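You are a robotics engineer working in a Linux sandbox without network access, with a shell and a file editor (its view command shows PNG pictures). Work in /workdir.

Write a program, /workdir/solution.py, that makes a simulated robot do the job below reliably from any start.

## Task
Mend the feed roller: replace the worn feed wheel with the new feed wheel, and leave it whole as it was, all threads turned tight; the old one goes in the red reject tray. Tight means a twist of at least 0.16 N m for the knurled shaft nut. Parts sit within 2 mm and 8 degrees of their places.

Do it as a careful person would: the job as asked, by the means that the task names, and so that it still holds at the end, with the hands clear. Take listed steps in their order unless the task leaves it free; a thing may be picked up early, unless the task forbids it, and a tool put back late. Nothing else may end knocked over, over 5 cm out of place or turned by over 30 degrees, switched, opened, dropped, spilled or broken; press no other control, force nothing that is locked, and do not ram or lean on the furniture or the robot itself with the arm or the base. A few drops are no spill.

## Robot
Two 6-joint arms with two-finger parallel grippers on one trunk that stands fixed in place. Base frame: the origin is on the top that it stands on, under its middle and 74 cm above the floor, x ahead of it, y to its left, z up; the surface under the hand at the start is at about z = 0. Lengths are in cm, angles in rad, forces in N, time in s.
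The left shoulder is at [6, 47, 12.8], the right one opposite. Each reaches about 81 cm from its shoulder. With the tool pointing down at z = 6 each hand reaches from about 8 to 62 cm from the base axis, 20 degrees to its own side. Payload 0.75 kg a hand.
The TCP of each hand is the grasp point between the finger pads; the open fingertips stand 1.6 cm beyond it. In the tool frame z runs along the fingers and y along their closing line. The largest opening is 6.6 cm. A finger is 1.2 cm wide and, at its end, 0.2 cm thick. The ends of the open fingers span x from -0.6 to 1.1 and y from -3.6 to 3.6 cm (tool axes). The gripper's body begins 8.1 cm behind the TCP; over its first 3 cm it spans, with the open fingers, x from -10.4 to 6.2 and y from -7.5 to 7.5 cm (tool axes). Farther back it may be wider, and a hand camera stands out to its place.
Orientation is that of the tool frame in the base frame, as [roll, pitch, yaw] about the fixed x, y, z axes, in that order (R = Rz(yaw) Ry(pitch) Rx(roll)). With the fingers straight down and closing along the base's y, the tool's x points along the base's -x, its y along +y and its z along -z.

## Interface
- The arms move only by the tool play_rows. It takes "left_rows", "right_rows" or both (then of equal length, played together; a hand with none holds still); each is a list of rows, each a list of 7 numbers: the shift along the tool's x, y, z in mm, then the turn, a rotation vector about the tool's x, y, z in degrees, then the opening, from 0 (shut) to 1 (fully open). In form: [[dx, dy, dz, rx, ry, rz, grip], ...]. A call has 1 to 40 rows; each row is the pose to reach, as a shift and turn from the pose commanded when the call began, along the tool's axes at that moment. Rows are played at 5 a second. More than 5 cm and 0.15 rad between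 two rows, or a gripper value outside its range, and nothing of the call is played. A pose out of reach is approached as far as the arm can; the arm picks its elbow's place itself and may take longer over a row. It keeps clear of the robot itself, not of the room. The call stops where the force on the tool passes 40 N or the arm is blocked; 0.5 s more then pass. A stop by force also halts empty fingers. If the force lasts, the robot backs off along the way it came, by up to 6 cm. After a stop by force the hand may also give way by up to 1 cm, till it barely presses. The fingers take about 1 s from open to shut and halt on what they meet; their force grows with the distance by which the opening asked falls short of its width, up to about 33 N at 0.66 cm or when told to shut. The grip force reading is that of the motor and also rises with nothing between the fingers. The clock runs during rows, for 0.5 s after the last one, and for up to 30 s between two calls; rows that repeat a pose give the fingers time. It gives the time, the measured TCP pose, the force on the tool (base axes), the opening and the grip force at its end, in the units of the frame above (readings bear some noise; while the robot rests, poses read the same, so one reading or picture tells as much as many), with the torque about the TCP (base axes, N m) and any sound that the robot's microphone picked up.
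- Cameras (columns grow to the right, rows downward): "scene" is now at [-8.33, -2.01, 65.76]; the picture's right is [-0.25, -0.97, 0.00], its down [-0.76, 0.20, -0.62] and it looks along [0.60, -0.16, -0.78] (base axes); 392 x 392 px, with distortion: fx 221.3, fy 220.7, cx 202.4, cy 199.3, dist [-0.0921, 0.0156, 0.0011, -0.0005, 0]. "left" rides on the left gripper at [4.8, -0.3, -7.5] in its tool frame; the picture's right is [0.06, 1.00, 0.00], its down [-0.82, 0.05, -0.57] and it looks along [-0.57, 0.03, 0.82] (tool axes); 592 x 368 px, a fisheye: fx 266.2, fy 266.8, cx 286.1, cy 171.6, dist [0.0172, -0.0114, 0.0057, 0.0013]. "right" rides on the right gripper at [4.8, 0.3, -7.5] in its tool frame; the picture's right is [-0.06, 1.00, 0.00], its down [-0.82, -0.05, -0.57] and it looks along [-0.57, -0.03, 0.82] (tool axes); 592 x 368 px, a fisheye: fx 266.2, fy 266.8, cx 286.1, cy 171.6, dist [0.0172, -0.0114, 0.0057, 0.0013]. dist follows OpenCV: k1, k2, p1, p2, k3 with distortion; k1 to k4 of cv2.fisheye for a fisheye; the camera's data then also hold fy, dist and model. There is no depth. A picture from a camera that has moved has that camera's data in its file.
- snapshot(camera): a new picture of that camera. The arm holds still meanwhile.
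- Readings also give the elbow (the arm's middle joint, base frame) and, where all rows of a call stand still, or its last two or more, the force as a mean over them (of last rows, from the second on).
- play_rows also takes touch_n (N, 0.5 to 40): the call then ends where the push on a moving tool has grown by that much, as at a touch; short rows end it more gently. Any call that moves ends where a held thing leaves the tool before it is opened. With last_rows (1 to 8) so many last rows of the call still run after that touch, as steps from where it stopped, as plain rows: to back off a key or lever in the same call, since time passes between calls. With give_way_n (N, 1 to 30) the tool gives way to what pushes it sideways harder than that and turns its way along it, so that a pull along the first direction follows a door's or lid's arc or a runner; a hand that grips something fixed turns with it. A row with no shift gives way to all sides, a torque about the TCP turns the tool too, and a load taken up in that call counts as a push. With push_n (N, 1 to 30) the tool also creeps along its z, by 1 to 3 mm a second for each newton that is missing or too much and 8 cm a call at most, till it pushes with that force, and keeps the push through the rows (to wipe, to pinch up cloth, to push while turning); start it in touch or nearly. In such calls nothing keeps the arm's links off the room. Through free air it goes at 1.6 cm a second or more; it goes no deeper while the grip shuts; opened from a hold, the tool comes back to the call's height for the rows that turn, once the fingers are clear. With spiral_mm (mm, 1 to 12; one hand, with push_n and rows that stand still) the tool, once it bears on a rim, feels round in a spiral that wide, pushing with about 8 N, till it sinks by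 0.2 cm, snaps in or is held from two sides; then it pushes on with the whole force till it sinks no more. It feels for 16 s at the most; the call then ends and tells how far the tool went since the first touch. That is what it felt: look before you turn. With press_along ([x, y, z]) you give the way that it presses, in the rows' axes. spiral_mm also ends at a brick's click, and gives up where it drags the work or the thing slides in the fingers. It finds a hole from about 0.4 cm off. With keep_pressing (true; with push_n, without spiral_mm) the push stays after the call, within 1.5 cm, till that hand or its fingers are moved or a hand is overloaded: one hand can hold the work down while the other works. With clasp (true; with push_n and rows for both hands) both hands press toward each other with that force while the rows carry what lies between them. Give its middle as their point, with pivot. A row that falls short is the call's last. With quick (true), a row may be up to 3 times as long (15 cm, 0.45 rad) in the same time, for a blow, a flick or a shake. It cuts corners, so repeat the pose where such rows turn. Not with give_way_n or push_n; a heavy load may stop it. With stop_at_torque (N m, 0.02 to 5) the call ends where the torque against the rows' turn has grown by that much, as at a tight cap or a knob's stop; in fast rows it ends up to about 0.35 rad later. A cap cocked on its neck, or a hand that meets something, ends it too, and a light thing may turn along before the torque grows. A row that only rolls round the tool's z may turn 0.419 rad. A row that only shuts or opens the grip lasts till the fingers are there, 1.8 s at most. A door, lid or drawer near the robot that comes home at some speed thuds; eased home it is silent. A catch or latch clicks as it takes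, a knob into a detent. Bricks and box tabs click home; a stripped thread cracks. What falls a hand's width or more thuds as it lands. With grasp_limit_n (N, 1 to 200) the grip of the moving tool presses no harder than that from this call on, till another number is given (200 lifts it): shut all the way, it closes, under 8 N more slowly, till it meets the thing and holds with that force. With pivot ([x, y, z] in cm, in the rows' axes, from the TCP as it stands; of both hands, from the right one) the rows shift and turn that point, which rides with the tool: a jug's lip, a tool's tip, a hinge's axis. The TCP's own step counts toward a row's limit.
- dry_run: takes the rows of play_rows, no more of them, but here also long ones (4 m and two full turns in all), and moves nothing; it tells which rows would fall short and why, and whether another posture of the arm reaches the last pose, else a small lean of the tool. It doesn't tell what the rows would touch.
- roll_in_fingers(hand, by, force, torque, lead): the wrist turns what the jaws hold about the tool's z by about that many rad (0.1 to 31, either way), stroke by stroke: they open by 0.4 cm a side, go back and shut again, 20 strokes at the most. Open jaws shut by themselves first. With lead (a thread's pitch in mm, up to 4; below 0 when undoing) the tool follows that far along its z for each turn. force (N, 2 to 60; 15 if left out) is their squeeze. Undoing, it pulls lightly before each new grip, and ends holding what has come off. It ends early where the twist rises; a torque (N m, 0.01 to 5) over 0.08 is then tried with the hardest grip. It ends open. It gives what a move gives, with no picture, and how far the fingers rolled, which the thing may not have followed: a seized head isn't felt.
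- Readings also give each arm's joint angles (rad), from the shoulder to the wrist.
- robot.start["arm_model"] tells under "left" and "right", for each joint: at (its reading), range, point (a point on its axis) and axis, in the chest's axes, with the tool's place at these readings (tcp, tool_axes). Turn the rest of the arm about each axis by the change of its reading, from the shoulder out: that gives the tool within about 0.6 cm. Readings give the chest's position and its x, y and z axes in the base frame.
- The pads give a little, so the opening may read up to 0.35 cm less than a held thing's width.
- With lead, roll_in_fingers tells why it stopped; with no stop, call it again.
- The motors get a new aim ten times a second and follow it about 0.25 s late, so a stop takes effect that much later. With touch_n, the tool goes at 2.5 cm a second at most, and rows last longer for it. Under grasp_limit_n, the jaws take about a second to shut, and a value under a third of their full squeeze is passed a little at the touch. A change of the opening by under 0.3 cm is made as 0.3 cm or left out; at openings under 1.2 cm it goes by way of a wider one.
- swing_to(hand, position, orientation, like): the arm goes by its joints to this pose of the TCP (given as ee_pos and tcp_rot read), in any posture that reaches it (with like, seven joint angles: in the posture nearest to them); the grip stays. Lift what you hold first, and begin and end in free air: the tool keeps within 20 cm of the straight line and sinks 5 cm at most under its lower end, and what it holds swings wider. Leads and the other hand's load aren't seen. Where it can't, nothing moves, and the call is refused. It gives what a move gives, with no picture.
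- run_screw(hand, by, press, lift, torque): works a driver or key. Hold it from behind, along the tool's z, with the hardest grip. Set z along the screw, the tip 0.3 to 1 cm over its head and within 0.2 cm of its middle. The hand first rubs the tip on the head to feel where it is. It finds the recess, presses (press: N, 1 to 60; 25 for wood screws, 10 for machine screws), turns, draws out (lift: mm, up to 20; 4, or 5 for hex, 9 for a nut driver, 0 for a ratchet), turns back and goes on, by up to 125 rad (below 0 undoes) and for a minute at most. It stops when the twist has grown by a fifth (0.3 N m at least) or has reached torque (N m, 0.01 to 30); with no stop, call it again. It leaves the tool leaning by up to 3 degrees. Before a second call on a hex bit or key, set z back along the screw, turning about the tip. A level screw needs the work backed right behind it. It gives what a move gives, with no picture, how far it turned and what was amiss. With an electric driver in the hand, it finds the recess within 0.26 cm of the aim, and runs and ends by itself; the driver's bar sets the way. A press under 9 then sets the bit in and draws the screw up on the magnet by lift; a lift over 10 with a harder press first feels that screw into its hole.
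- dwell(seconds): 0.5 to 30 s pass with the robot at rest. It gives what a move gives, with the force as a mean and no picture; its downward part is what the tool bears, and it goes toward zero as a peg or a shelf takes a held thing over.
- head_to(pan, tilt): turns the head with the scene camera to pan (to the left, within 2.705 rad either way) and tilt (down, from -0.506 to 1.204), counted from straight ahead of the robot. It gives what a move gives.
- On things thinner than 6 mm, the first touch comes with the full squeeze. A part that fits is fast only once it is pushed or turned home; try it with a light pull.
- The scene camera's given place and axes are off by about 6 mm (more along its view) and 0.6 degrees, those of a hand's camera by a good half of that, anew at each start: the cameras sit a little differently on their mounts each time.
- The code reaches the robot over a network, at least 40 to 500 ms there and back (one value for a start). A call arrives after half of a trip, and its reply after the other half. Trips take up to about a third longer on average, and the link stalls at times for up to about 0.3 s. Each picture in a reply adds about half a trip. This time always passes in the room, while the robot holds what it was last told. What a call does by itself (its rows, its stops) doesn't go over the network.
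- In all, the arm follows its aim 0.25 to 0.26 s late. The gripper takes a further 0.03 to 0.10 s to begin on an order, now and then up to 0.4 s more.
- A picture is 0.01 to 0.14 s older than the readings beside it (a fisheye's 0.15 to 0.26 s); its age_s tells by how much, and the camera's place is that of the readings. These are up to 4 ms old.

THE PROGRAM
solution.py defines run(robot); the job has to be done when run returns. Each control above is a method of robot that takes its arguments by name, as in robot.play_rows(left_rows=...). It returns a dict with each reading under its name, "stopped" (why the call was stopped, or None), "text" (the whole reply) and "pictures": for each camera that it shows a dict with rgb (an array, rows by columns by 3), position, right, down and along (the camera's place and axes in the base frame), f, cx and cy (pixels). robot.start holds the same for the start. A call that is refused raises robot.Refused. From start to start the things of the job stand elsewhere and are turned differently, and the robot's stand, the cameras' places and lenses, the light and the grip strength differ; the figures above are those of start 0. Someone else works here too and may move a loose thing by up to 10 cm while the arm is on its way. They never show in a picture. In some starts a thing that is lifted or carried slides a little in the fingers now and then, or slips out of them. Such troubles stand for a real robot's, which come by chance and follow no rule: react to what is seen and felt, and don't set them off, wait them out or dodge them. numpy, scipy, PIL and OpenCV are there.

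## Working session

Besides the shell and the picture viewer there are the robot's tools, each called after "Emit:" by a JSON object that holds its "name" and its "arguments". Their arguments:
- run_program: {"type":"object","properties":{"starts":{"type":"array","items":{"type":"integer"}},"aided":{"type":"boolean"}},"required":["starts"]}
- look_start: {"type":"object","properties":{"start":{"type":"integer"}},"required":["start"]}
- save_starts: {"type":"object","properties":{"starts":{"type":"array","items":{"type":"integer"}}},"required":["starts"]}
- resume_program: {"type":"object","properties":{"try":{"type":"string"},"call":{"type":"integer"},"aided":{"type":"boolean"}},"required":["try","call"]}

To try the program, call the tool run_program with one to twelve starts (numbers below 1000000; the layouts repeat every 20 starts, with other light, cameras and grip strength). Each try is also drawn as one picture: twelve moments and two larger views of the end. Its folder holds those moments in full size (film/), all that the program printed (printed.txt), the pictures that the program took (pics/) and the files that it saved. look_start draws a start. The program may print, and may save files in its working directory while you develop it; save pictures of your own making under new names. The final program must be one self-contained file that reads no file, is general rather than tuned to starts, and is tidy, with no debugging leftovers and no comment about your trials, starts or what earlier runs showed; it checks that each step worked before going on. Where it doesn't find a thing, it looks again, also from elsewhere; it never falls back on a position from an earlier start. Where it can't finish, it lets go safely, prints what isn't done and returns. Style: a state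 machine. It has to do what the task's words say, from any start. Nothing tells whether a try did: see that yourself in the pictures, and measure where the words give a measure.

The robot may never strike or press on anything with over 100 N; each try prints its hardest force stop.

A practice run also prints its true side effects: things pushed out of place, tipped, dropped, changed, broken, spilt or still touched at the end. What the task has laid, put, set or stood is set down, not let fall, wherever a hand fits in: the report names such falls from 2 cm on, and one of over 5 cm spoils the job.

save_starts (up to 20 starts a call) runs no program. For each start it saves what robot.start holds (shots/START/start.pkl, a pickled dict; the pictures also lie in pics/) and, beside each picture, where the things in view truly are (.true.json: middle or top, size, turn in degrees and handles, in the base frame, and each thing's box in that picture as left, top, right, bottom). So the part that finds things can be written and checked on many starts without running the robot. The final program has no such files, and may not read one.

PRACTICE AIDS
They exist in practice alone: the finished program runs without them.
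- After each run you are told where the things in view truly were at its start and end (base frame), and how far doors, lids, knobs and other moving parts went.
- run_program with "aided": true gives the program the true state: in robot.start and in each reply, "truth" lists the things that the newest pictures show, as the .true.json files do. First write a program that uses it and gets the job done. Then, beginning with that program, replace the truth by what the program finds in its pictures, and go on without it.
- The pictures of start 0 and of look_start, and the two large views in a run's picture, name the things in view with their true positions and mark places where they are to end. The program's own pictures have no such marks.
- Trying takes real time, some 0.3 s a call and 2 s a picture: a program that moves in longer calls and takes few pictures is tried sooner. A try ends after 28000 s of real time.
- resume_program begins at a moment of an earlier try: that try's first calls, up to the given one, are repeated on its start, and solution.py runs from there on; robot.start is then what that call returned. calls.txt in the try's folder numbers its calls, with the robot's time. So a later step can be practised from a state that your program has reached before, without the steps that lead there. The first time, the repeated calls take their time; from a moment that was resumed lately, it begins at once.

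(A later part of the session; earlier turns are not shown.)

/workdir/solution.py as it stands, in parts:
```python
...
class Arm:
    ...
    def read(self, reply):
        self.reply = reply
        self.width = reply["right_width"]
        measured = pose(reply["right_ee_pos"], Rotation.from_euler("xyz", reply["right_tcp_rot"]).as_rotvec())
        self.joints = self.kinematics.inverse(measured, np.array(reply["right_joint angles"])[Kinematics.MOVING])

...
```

```bash
cd /workdir && for s in 30 24 28; do echo "--- $s"; tac runs/037_start$s/dev.txt | sed '/#### DROP/q' | tac | grep -v "absence" | cut -c1-180 | awk '/fits \[\] NONE/{next} {print}' | head -30; done
```

```text
--- 30
144 #### DROP 0 r 1.7 a 54
145   end_hold part [ 0.7   1.22 22.26] yaw 17.3 tilt 0.5 F [-6.0, -4.6, -4.6] Mz 0.0 w 2.88  err [0.1  0.02 0.06] yawerr 0.3 ttilt 1
146   SOUND thud
146 == SEARCH the spacer t=290.1 real=293
149   sight 0.94 87
149   fits ['spacer 0.04/2/0.04/L0.00', 'spacer 0.03/1/0.03/L0.21'] NONE
149   plan [ 36.19 -17.84  15.  ] turn 0 lean 0 cost 1.20 room 2.00
152   fits ['spacer 0.18/6/0.11/L1.00', 'spacer 0.00/0/0.00/L0.19'] NONE
152   fits ['spacer 0.57/8/0.33/L0.90', 'spacer 0.27/9/0.18/L0.90'] NONE
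152   plan [ 36.19 -17.84  23.5 ] turn 0 lean 0 cost 1.88 room 2.00
156   plan [ 37.33 -21.76  15.  ] turn 0 lean 0 cost 1.20 room 2.00
160   fits ['spacer 0.20/8/0.18/L0.71', 'spacer 0.16/6/0.11/L1.00'] NONE
160   fits ['spacer 0.77/17/0.68/L0.99', 'spacer 0.48/10/0.42/L0.92'] [ 2.1  -3.4   2.76] yaw 2.4 tilt 67.8 err [ 2.1  -3.4  -4.84] yawerr 2.4 ttilt 0
160 == SEARCH the reject tray t=307.9 real=312
160   plan [ 41.69 -10.36  23.5 ] turn 0 lean 0 cost 2.58 room 2.00
164   fits ['reject tray 0.95/37/0.95/L1.00', 'reject tray 0.41/16/0.41/L0.55'] [10.92 13.93  1.49] yaw 0.2 tilt 0.0 err [-0.08 -0.07 -0.01] yawerr 0.2 ttilt 0
164 == FETCH the spacer t=313.7 real=316
164 !! SETBACK the hand has no room
164 == SEARCH the spacer t=313.7 real=317
164   plan [ 42.79 -24.22  15.  ] turn 67 lean 0 cost 1.25 room 2.00
168   fits ['spacer 0.15/6/0.11/L1.00', 'spacer 0.07/3/0.06/L0.98'] NONE
168   fits ['spacer 0.47/14/0.47/L0.87', 'spacer 0.32/12/0.32/L0.95'] [ 2.58 -4.66  2.77] yaw 8.8 tilt 53.1 err [ 2.58 -4.66 -4.83] yawerr 8.8 ttilt 0
168 == FETCH the spacer t=320.5 real=322
168   plan [ 42.43 -19.73   3.39] turn 75 lean 35 cost 4.64 room 0.40
172   fits ['spacer 0.00/0/0.00/L1.00'] NONE
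172 !! SETBACK the spacer does not lie as it did
172 == SEARCH the spacer t=327.5 real=330
172   plan [ 39.63 -14.21  15.  ] turn -107 lean 0 cost 1.36 room 2.00
175   plan [ 37.97 -15.46  23.5 ] turn -88 lean 0 cost 1.93 room 2.00
178   plan [ 12.6  -61.68  32.  ] turn -102 lean 0 cost 2.61 room 2.00
--- 24
150 #### DROP 0 r 0.7 a 346
151   end_hold part [ 0.68 -0.21 22.03] yaw 15.9 tilt 0.2 F [-5.0, -3.2, -3.9] Mz -0.01 w 2.87  err [ 0.08 -0.01  0.03] yawerr -0.1 ttilt 0
152   SOUND thud
152 == SEARCH the spacer t=295.9 real=296
155   sight 0.94 84
155   fits ['spacer 0.05/2/0.05/L0.02', 'spacer 0.04/2/0.04/L0.00'] NONE
155   plan [ 35.52 -18.74  15.  ] turn 0 lean 0 cost 1.20 room 2.00
158   fits ['spacer 0.17/6/0.11/L1.00', 'spacer 0.17/6/0.11/L1.00'] NONE
158   fits ['spacer 0.36/9/0.23/L1.00', 'spacer 0.29/9/0.18/L1.00'] NONE
158   plan [ 35.52 -18.74  23.5 ] turn 0 lean 0 cost 1.88 room 2.00
161   plan [ 36.92 -20.87  15.  ] turn 0 lean 0 cost 1.20 room 2.00
164   fits ['spacer 0.16/7/0.16/L0.31', 'spacer 0.14/5/0.09/L1.00'] NONE
164   fits ['spacer 0.38/8/0.33/L0.99', 'spacer 0.22/11/0.22/L0.68'] NONE
164   plan [ 32.33 -16.54  15.  ] turn 0 lean 0 cost 1.20 room 2.00
167   fits ['spacer 0.04/2/0.04/L0.13', 'spacer 0.00/0/0.00/L0.23'] NONE
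167   fits ['spacer 0.23/10/0.19/L0.38', 'spacer 0.26/9/0.19/L0.15'] NONE
167   plan [23.76  4.81 15.  ] turn 22 lean 0 cost 1.40 room 2.00
171   plan [ 48.76 -19.08  23.5 ] turn -22 lean 0 cost 2.38 room 2.00
178   plan [  5.21 -63.13  32.  ] turn -121 lean 0 cost 3.08 room 2.00
179   STOP stopped in row 26 (right hand): the force on the tool passed its limit at 56 N (the readings are from after th
179 !! SETBACK the arm was stopped on its way
179 == SEARCH the spacer t=344.4 real=342
185   sight 0.94 62
185   fits ['spacer 0.12/6/0.12/L0.01', 'spacer 0.06/3/0.06/L0.06'] NONE
185   plan [ 41.28 -20.42  15.  ] turn 67 lean 0 cost 1.25 room 2.00
188   fits ['spacer 0.05/2/0.04/L0.57', 'spacer 0.03/1/0.02/L0.16'] NONE
188   fits ['spacer 0.23/5/0.18/L0.20', 'spacer 0.15/6/0.12/L0.81'] NONE
188   plan [ 41.28 -20.42  23.5 ] turn 67 lean 0 cost 1.93 room 2.00
191   plan [ 42.79 -22.91  15.  ] turn 67 lean 0 cost 1.25 room 2.00
195   fits ['spacer 0.11/5/0.09/L0.55', 'spacer 0.07/3/0.06/L0.99'] NONE
--- 28
142 #### DROP 1 r 5.3 a 255
143   end_hold part [-1.69 -5.19 22.44] yaw -162.1 tilt 0.1 F [-4.2, -2.7, -3.7] Mz 0.02 w 3.13  err [0.01 0.01 0.04] yawerr -21.1 ttilt 0
144   SOUND thud
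144 == SEARCH the bearing t=283.3 real=286
147   sight 0.93 137
147   fits ['bearing 0.05/4/0.05/L0.00', 'bearing 0.05/4/0.05/L0.01'] NONE
147   plan [ 33.29 -23.3   15.  ] turn 0 lean 0 cost 1.20 room 2.00
151   fits ['bearing 0.09/7/0.08/L0.37', 'bearing 0.07/6/0.07/L0.36'] NONE
151   fits ['bearing 0.28/9/0.28/L0.99', 'bearing 0.30/8/0.30/L1.00'] NONE
151   plan [ 33.29 -23.3   23.5 ] turn 0 lean 0 cost 1.88 room 2.00
154   plan [ 50.78 -43.79  32.  ] turn 0 lean 0 cost 3.06 room 2.00
158   plan [ 50.33 -52.42  32.  ] turn 0 lean 0 cost 3.06 room 2.00
161   fits ['bearing 0.14/12/0.14/L0.00'] NONE
161   fits ['bearing 0.18/15/0.18/L0.00', 'bearing 0.15/13/0.15/L0.00'] NONE
161   plan [ 32.42 -21.66  15.  ] turn 0 lean 0 cost 1.20 room 2.00
165   fits ['bearing 0.00/0/0.00/L0.44'] NONE
165   fits ['bearing 0.12/10/0.12/L0.36', 'bearing 0.12/9/0.11/L0.59'] NONE
165   plan [ 32.78 -16.75  15.  ] turn 0 lean 0 cost 1.20 room 2.00
169   fits ['bearing 0.11/7/0.08/L0.31', 'bearing 0.00/0/0.00/L0.35'] NONE
169   fits ['bearing 0.24/15/0.18/L0.41', 'bearing 0.23/13/0.15/L0.41'] NONE
169   plan [ 39.47 -21.93  15.  ] turn 23 lean 0 cost 1.30 room 2.00
173   fits ['bearing 0.10/5/0.06/L1.00'] NONE
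173   fits ['bearing 0.18/14/0.17/L0.69', 'bearing 0.11/9/0.11/L0.78'] NONE
176   plan [ 50.25 -48.27  32.  ] turn 0 lean 0 cost 2.76 room 2.00
179   fits ['bearing 0.24/20/0.24/L0.31', 'bearing 0.17/14/0.17/L0.47'] NONE
179   fits ['bearing 0.27/23/0.27/L0.29', 'bearing 0.27/23/0.27/L0.40'] NONE
179   plan [ 50.25 -46.24  32.  ] turn 0 lean 0 cost 3.36 room 2.00
182   plan [ 34.01 -28.33  11.  ] turn -0 lean 0 cost 0.88 room 2.00
188   plan [32.87 -1.53 19.  ] turn 0 lean 0 cost 2.52 room 2.00
197   plan [ 48.46 -34.39  32.  ] turn 0 lean 0 cost 3.06 room 2.00
```

```bash
cd /workdir && ls && wc -l src/*.py && cat dev/mk.sh && cat src/[a-y]_*.py > solution.py && python -c "import ast;ast.parse(open('solution.py').read())" && ls runs | tail -30
```

```text
dev
pics
runs
shots
solution.py
src
start0
   76 src/a_head.py
  246 src/b_vision.py
  279 src/c_things.py
  354 src/d_arm.py
  244 src/e_scene.py
  551 src/f_job.py
 1750 total
#!/bin/bash
# mk.sh [extra python lines or file]
cd /workdir; cat src/[a-y]_*.py dev/z_dev.py > solution.py
if [ -f "$1" ]; then cat "$1" >> solution.py; else echo "$1" >> solution.py; fi
python3 -c "import ast;ast.parse(open('solution.py').read())"
035_start112
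035_start114
035_start118
035_start119
035_start120
035_start121
035_start138
035_start139
036_start105
036_start111
036_start112
036_start114
036_start119
036_start120
036_start121
036_start122
036_start123
036_start126
036_start138
036_start139
037_start21
037_start22
037_start23
037_start24
037_start25
037_start26
037_start27
037_start28
037_start29
037_start30
```

```bash
cd /workdir && cat src/a_head.py src/b_vision.py
```

```text
"""Mends the feed roller: takes the stack off its shaft down to the worn wheel, lays that wheel in
the reject tray, and builds the stack up again with the new wheel. Lengths are in cm, angles in rad.
"""
import contextlib
import copy
import math
from collections import Counter
from dataclasses import dataclass, replace
from enum import Enum, auto

import cv2
import numpy as np
from scipy import ndimage
from scipy.optimize import least_squares
from scipy.spatial.transform import Rotation

# ---------------------------------------------------------------- poses, as 4 x 4 matrices

UP = np.array([0.0, 0.0, 1.0])
inv = np.linalg.inv
norm = np.linalg.norm
rad = math.radians


def unit(v):
    return v / np.maximum(norm(v, axis=-1, keepdims=True), 1e-12)


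def wrap(angle, period=2 * math.pi):
    return (angle + period / 2) % period - period / 2


def pose(shift=(0, 0, 0), turn=(0, 0, 0)):
    """The pose with this origin and rotation vector."""
    result = np.eye(4)
    result[:3, :3] = cv2.Rodrigues(np.array(turn, float))[0]
    result[:3, 3] = shift
    return result


def upright(x, y, z, yaw=0.0):
    return pose((x, y, z), (0, 0, yaw))


def shifted(frame, by):
    return pose(by) @ frame


def moved(frame, step):
    """The frame after a shift and a turn (six numbers) along its own axes."""
    return frame @ pose(step[:3], step[3:])


def step_between(first, second):
    """The step by which moved() takes the first frame to the second."""
    change = inv(first) @ second
    return np.r_[change[:3, 3], Rotation.from_matrix(change[:3, :3]).as_rotvec()]


def apply(frame, points):
    return np.asarray(points) @ frame[:3, :3].T + frame[:3, 3]


def yaw_of(frame):
    return math.atan2(frame[1, 0] - frame[0, 1], frame[0, 0] + frame[1, 1])


def tilt_of(frame):
    return math.acos(np.clip(frame[2, 2], -1, 1))


def apart(first, second):
    """The distance between two poses as seen from above."""
    return norm(first[:2, 3] - second[:2, 3])


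# ---------------------------------------------------------------- pictures


def soft(value, width):
    return 0.5 + 0.5 * np.tanh(value / (2 * width))


def sample(image, pixels):
    """The image's values at a 2-d array of pixel positions."""
    return cv2.remap(image, pixels.astype(np.float32), None, cv2.INTER_LINEAR, borderMode=cv2.BORDER_REPLICATE)


class Picture:
    """A picture of the hand's fisheye camera, with colours taken relative to the bench top's."""

    def __init__(self, shot, bench=None):
        self.focal = np.array([shot["f"], shot["fy"]])
        self.middle = np.array([shot["cx"], shot["cy"]])
        self.distortion = np.r_[shot["dist"][::-1], 1.0]
        self.rgb = shot["rgb"].astype(np.float32)
        self.hidden = np.zeros(self.rgb.shape[:2], np.float32)
        log = np.log(cv2.GaussianBlur(self.rgb, (0, 0), 0.7) + 4)
        colour = np.dstack([log[..., 0] - log[..., 1], log[..., 1] - log[..., 2], log.mean(-1)])
        alike = (abs(colour - (WOOD if bench is None else bench)) < (0.13, 0.13, 0.6)).all(-1)
        self.bench = np.median(colour[alike], 0) if alike.sum() > 2000 else WOOD
        red, yellow, light = np.moveaxis(colour - self.bench, -1, 0)
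        brown = soft(-light - 0.42, 0.06) * soft(red - yellow - 0.085, 0.015) * soft(0.13 - abs(red - 0.12), 0.02)
        wood = soft(0.11 - abs(red), 0.015) * soft(0.13 - abs(yellow - 0.02), 0.015) * soft(light + 0.9, 0.1)
        self.maps = {name: np.float32(image) for name, image in {
            "blue": soft(-red - yellow - 0.58, 0.06) * soft(light + 1.9, 0.1),
            "orange": soft(red - 0.28, 0.04) * soft(yellow - 0.2, 0.06),
            "red": soft(red - 0.45, 0.06) * soft(0.2 - yellow, 0.06),
            "gold": soft(0.28 - red, 0.04) * soft(yellow - 0.22, 0.05),
            "black": soft(-light - 0.75, 0.1) * soft(0.06 - red, 0.03) * soft(-yellow, 0.04),
            "grey": soft(light + 0.85, 0.1) * soft(0.05 - red, 0.03) * soft(-yellow - 0.12, 0.03),
            "brown": brown,
            "wood": wood * (1 - brown),
            "dark": -light,
            "any": np.dstack([3 * red, 3 * yellow, 2 * light]),
        }.items()}

    def project(self, points):
        """Pixel positions of points given in the camera's frame."""
        off_axis = np.maximum(np.hypot(points[..., 0], points[..., 1]), 1e-9)
        angle = np.arctan2(off_axis, points[..., 2])
        scale = angle * np.polyval(self.distortion, angle**2) / off_axis
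        return self.middle + self.focal * points[..., :2] * scale[..., None]

    def shows(self, pixels):
        """Which pixels lie within the picture and its image circle, and not behind a finger."""
        inside = ((pixels > 4) & (pixels < np.array(self.hidden.shape[::-1]) - 5)).all(-1)
        inside &= norm(pixels - self.middle, axis=-1) < IMAGE_CIRCLE
        return inside & (sample(self.hidden, pixels.reshape(len(pixels), -1, 2)).reshape(inside.shape) < 0.5)

    def paint_at(self, paint, points):
        """How much of a paint the picture shows at points given in the camera's frame."""
        pixels = self.project(points)
        shown = self.shows(pixels)
        return (sample(self.maps[paint], pixels[None])[0] * shown).sum() / max(shown.sum(), len(points) / 4)

    def hiding(self, things):
        """A copy that leaves out what some solids cover; they are given with their poses."""
        mask = np.zeros(self.hidden.shape, np.uint8)
        for place, solids in things:
            for solid in solids:
                points = apply(inv(self.camera) @ place, solid.rims(1.08))
                pixels = self.project(points[points[:, 2] > 0])
                if len(pixels):
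                    cv2.fillConvexPoly(mask, cv2.convexHull(np.int32(pixels)), 1)
        other = copy.copy(self)
        other.hidden = np.maximum(self.hidden, cv2.dilate(mask, np.ones((5, 5))))
        return other

    def on_ray(self, point, height):
        """The point at a height that the picture shows in the same place as another."""
        eye = self.camera[:3, 3]
        return eye + (point - eye) * (height - eye[2]) / (point[2] - eye[2])

    def edge_strength(self, paint, pixels, normals, offsets):
        """How much the paint falls off along each normal, at offsets half a pixel apart."""
        along = np.arange(offsets[0] - 2.5, offsets[-1] + 2.6, 0.5)
        profile = sample(self.maps[paint], pixels[:, None] + along[:, None] * normals[:, None])
        mean = ndimage.uniform_filter1d(profile, 5, axis=1)
        fall = mean[:, 2:-8] - mean[:, 8:-2]
        return norm(fall, axis=-1) if fall.ndim == 3 else fall

    def find_edges(self, paints, pixels, normals, reach):
        """The distance to the paint's edge along each normal, and whether there is one."""
        offsets = np.arange(-reach, reach + 0.1, 0.5)
        strength = np.zeros((len(pixels), len(offsets)))
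        for paint in set(paints):
            rows = paints == paint
            strength[rows] = self.edge_strength(paint, pixels[rows], normals[rows], offsets)
        best = (np.tanh(strength) * np.exp(-0.35 * (offsets / reach) ** 2)).argmax(1)
        distance = offsets[best]
        for _ in range(2):
            across = distance[:, None] + np.arange(-3, 3.1, 0.5)
            colours = sample(self.rgb, pixels[:, None] + across[..., None] * normals[:, None])
            inner, change = colours[:, :3].mean(1), colours[:, -3:].mean(1) - colours[:, :3].mean(1)
            share = ((colours - inner[:, None]) * change[:, None]).sum(-1) / ((change**2).sum(-1) + 1e-6)[:, None]
            distance = distance + np.clip(0.5 * (0.5 - share[:, 2:-2]).sum(1), -1.5, 1.5)
        return distance, strength[np.arange(len(best)), best] > 0.35


WOOD = np.array([0.11, 0.27, 4.9])
IMAGE_CIRCLE = 280

# ---------------------------------------------------------------- shapes, and fitting them to pictures

ANGLES = np.arange(720) * math.pi / 360


def disc(radius):
    return np.full(len(ANGLES), float(radius))


def polygon(distances, first=0.0):
    """The radius in each direction of a polygon whose sides face evenly spaced directions."""
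    facing = first + np.arange(len(distances)) * 2 * math.pi / len(distances)
    return (np.array(distances) / np.maximum(np.cos(ANGLES[:, None] - facing), 1e-6)).min(1)


def encloses(place, radii, points):
    """Which points lie within an outline that stands at a place, as seen from above."""
    offset = points[..., :2] - place[:2, 3]
    direction = wrap(np.arctan2(offset[..., 1], offset[..., 0]) - yaw_of(place))
    return norm(offset, axis=-1) < radii[np.rint(direction * 360 / math.pi).astype(int)]


def circuit(radii, height):
    """An outline's points at a height."""
    return np.stack([radii * np.cos(ANGLES), radii * np.sin(ANGLES), np.full(len(ANGLES), height)], 1)


def trace(radii, count):
    """Evenly spaced points and their tangents along an outline, leaving out its corners."""
    line = circuit(radii, 0.0)
    ahead, behind = np.roll(line, -2, 0) - line, line - np.roll(line, 2, 0)
    length = np.cumsum(norm(ahead, axis=1))
    chosen = np.searchsorted(length, (np.arange(count) + 0.5) * length[-1] / max(count, 1))
    chosen = chosen[(unit(ahead) * unit(behind)).sum(1)[chosen] > 0.9]
    return line[chosen], unit(ahead + behind)[chosen]


class Solid:
    """An upright piece of one paint, with an outline and perhaps a bore."""

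    def __init__(self, outline, bottom, top, paint, bore=None, rounding=0.0, counts=(48, 32)):
        self.outline, self.bottom, self.top, self.paint = outline, bottom, top, paint
        self.bore = disc(0) if bore is None else bore
        points, tangents, inward, radius = [], [], [], []
        for radii, count, curve in ((outline, counts[0], rounding), (self.bore, counts[1] * (bore is not None), 0)):
            line, along = trace(radii, count)
            for height, side in ((top, UP), (bottom, -UP)):
                points.append(line + height * UP)
                tangents.append(along)
                inward.append(-curve * (np.cross(along, UP) + side))
                radius.append(np.full(len(line), curve))
        self.points, self.tangents, self.inward, self.radius = map(np.concatenate, (points, tangents, inward, radius))

    def raised(self, height):
        other = copy.copy(self)
        other.bottom, other.top, other.points = self.bottom + height, self.top + height, self.points + height * UP
        return other

    def rims(self, scale):
        return np.vstack([circuit(scale * self.outline, height)[::10] for height in (self.bottom, self.top)])

    def hit(self, eye, rays):
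        """How far each ray goes from the eye till it meets the piece."""
        heights = np.linspace(self.top, self.bottom, 12)
        distance = (heights - eye[2]) / np.where(abs(rays[:, 2:]) < 1e-6, 1e-6, rays[:, 2:])
        x, y = eye[0] + distance * rays[:, :1], eye[1] + distance * rays[:, 1:2]
        direction = np.rint(np.arctan2(y, x) * 360 / math.pi).astype(int)
        radius = np.hypot(x, y)
        inside = (radius < self.outline[direction]) & (radius >= self.bore[direction]) & (distance > 0)
        return np.where(inside, distance, np.inf).min(1)


def visible_edges(solids, eye, others=()):
    """The rim points where the eye sees one paint end: places, outward normals and paints.
    The other solids only hide and border."""
    owner = np.concatenate([np.full(len(s.points), i) for i, s in enumerate(solids)])
    points, tangents, inward, radius = (np.concatenate([getattr(s, name) for s in solids])
                                        for name in ("points", "tangents", "inward", "radius"))
    solids = [*solids, *others]
    paints = np.array([s.paint for s in solids] + [""])
    distance = norm(points - eye, axis=1)
    normals = unit(np.cross(tangents, points - eye))

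    def met(offset):
        rays = unit(points - eye + offset * distance[:, None] * normals)
        hits = np.array([s.hit(eye, rays) for s in solids])
        return np.where(np.isfinite(hits.min(0)), hits.argmin(0), -1), hits.min(0)
    (left, left_depth), (right, right_depth) = met(0.006), met(-0.006)
    keep = ((left == owner) | (right == owner)) & (paints[left] != paints[right])
    keep &= np.minimum(left_depth, right_depth) > distance - 0.5
    normals *= np.where(left == owner, -1, 1)[:, None]
    keep &= met(0.001)[0] != owner
    return (points + inward + radius[:, None] * normals)[keep], normals[keep], paints[owner[keep]]


@dataclass
class Fit:
    """A thing's pose in the camera's frame, and how well the edges pin it down."""
    pose: np.ndarray
    information: np.ndarray
    count: int = 0          # edge points found
    support: float = 0.0    # their share of those in view
    share: float = 0.0      # their share of all
    kind: object = None     # the sort of thing, where it is a loose one


def fit_edges(picture, edges, guess, spread, reaches=(10, 6, 4, 2, 2), start=None):
    """Moves a model from a guessed pose till its edges lie on the picture's. `edges` gives them for
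    a place of the eye; `spread` says how far the guess may be off along the model's six axes."""
    current = guess if start is None else start
    prior = np.diag(1 / np.array(spread) ** 2)
    for reach in reaches:
        points, normals, paints = edges(inv(current)[:3, 3])
        total = len(points)
        if total > 0:
            shown = picture.shows(picture.project(apply(current, points)))
            points, normals, paints = points[shown], normals[shown], paints[shown]
        if len(points) < 12:
            return Fit(current, np.zeros((6, 6)))
        pixels = picture.project(apply(current, points))
        slopes = np.stack([1e4 * (picture.project(apply(current, points + 1e-4 * axis)) - pixels)
                           for axis in np.eye(3)], -1)
        along = unit(np.einsum("nij,nj->ni", slopes, np.cross(normals, points - inv(current)[:3, 3])))
        across = np.stack([along[:, 1], -along[:, 0]], 1)
        across *= np.sign(np.einsum("ni,nij,nj->n", across, slopes, normals))[:, None]
        distance, found = picture.find_edges(paints, pixels, across, reach)
        gradient = np.einsum("ni,nij->nj", across, slopes)
        jacobian = np.c_[gradient, np.cross(points, gradient)]
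        step = np.zeros(6)
        for scale in reach / np.array([2, 4, 6, 8]) + 0.25:
            weight = found / (1 + ((distance - jacobian @ step) / scale) ** 2) ** 2 / (0.5 + reach / 4) ** 2
            information = jacobian.T @ (jacobian * weight[:, None])
            step = np.linalg.solve(information + prior,
                                   jacobian.T @ (weight * distance) - prior @ step_between(guess, current))
        current = moved(current, step)
    close = found & (abs(distance - jacobian @ step) < np.maximum(0.7, 0.04 * norm(gradient, axis=1)))
    return Fit(current, information, int(close.sum()), close.mean(), close.sum() / total)
```

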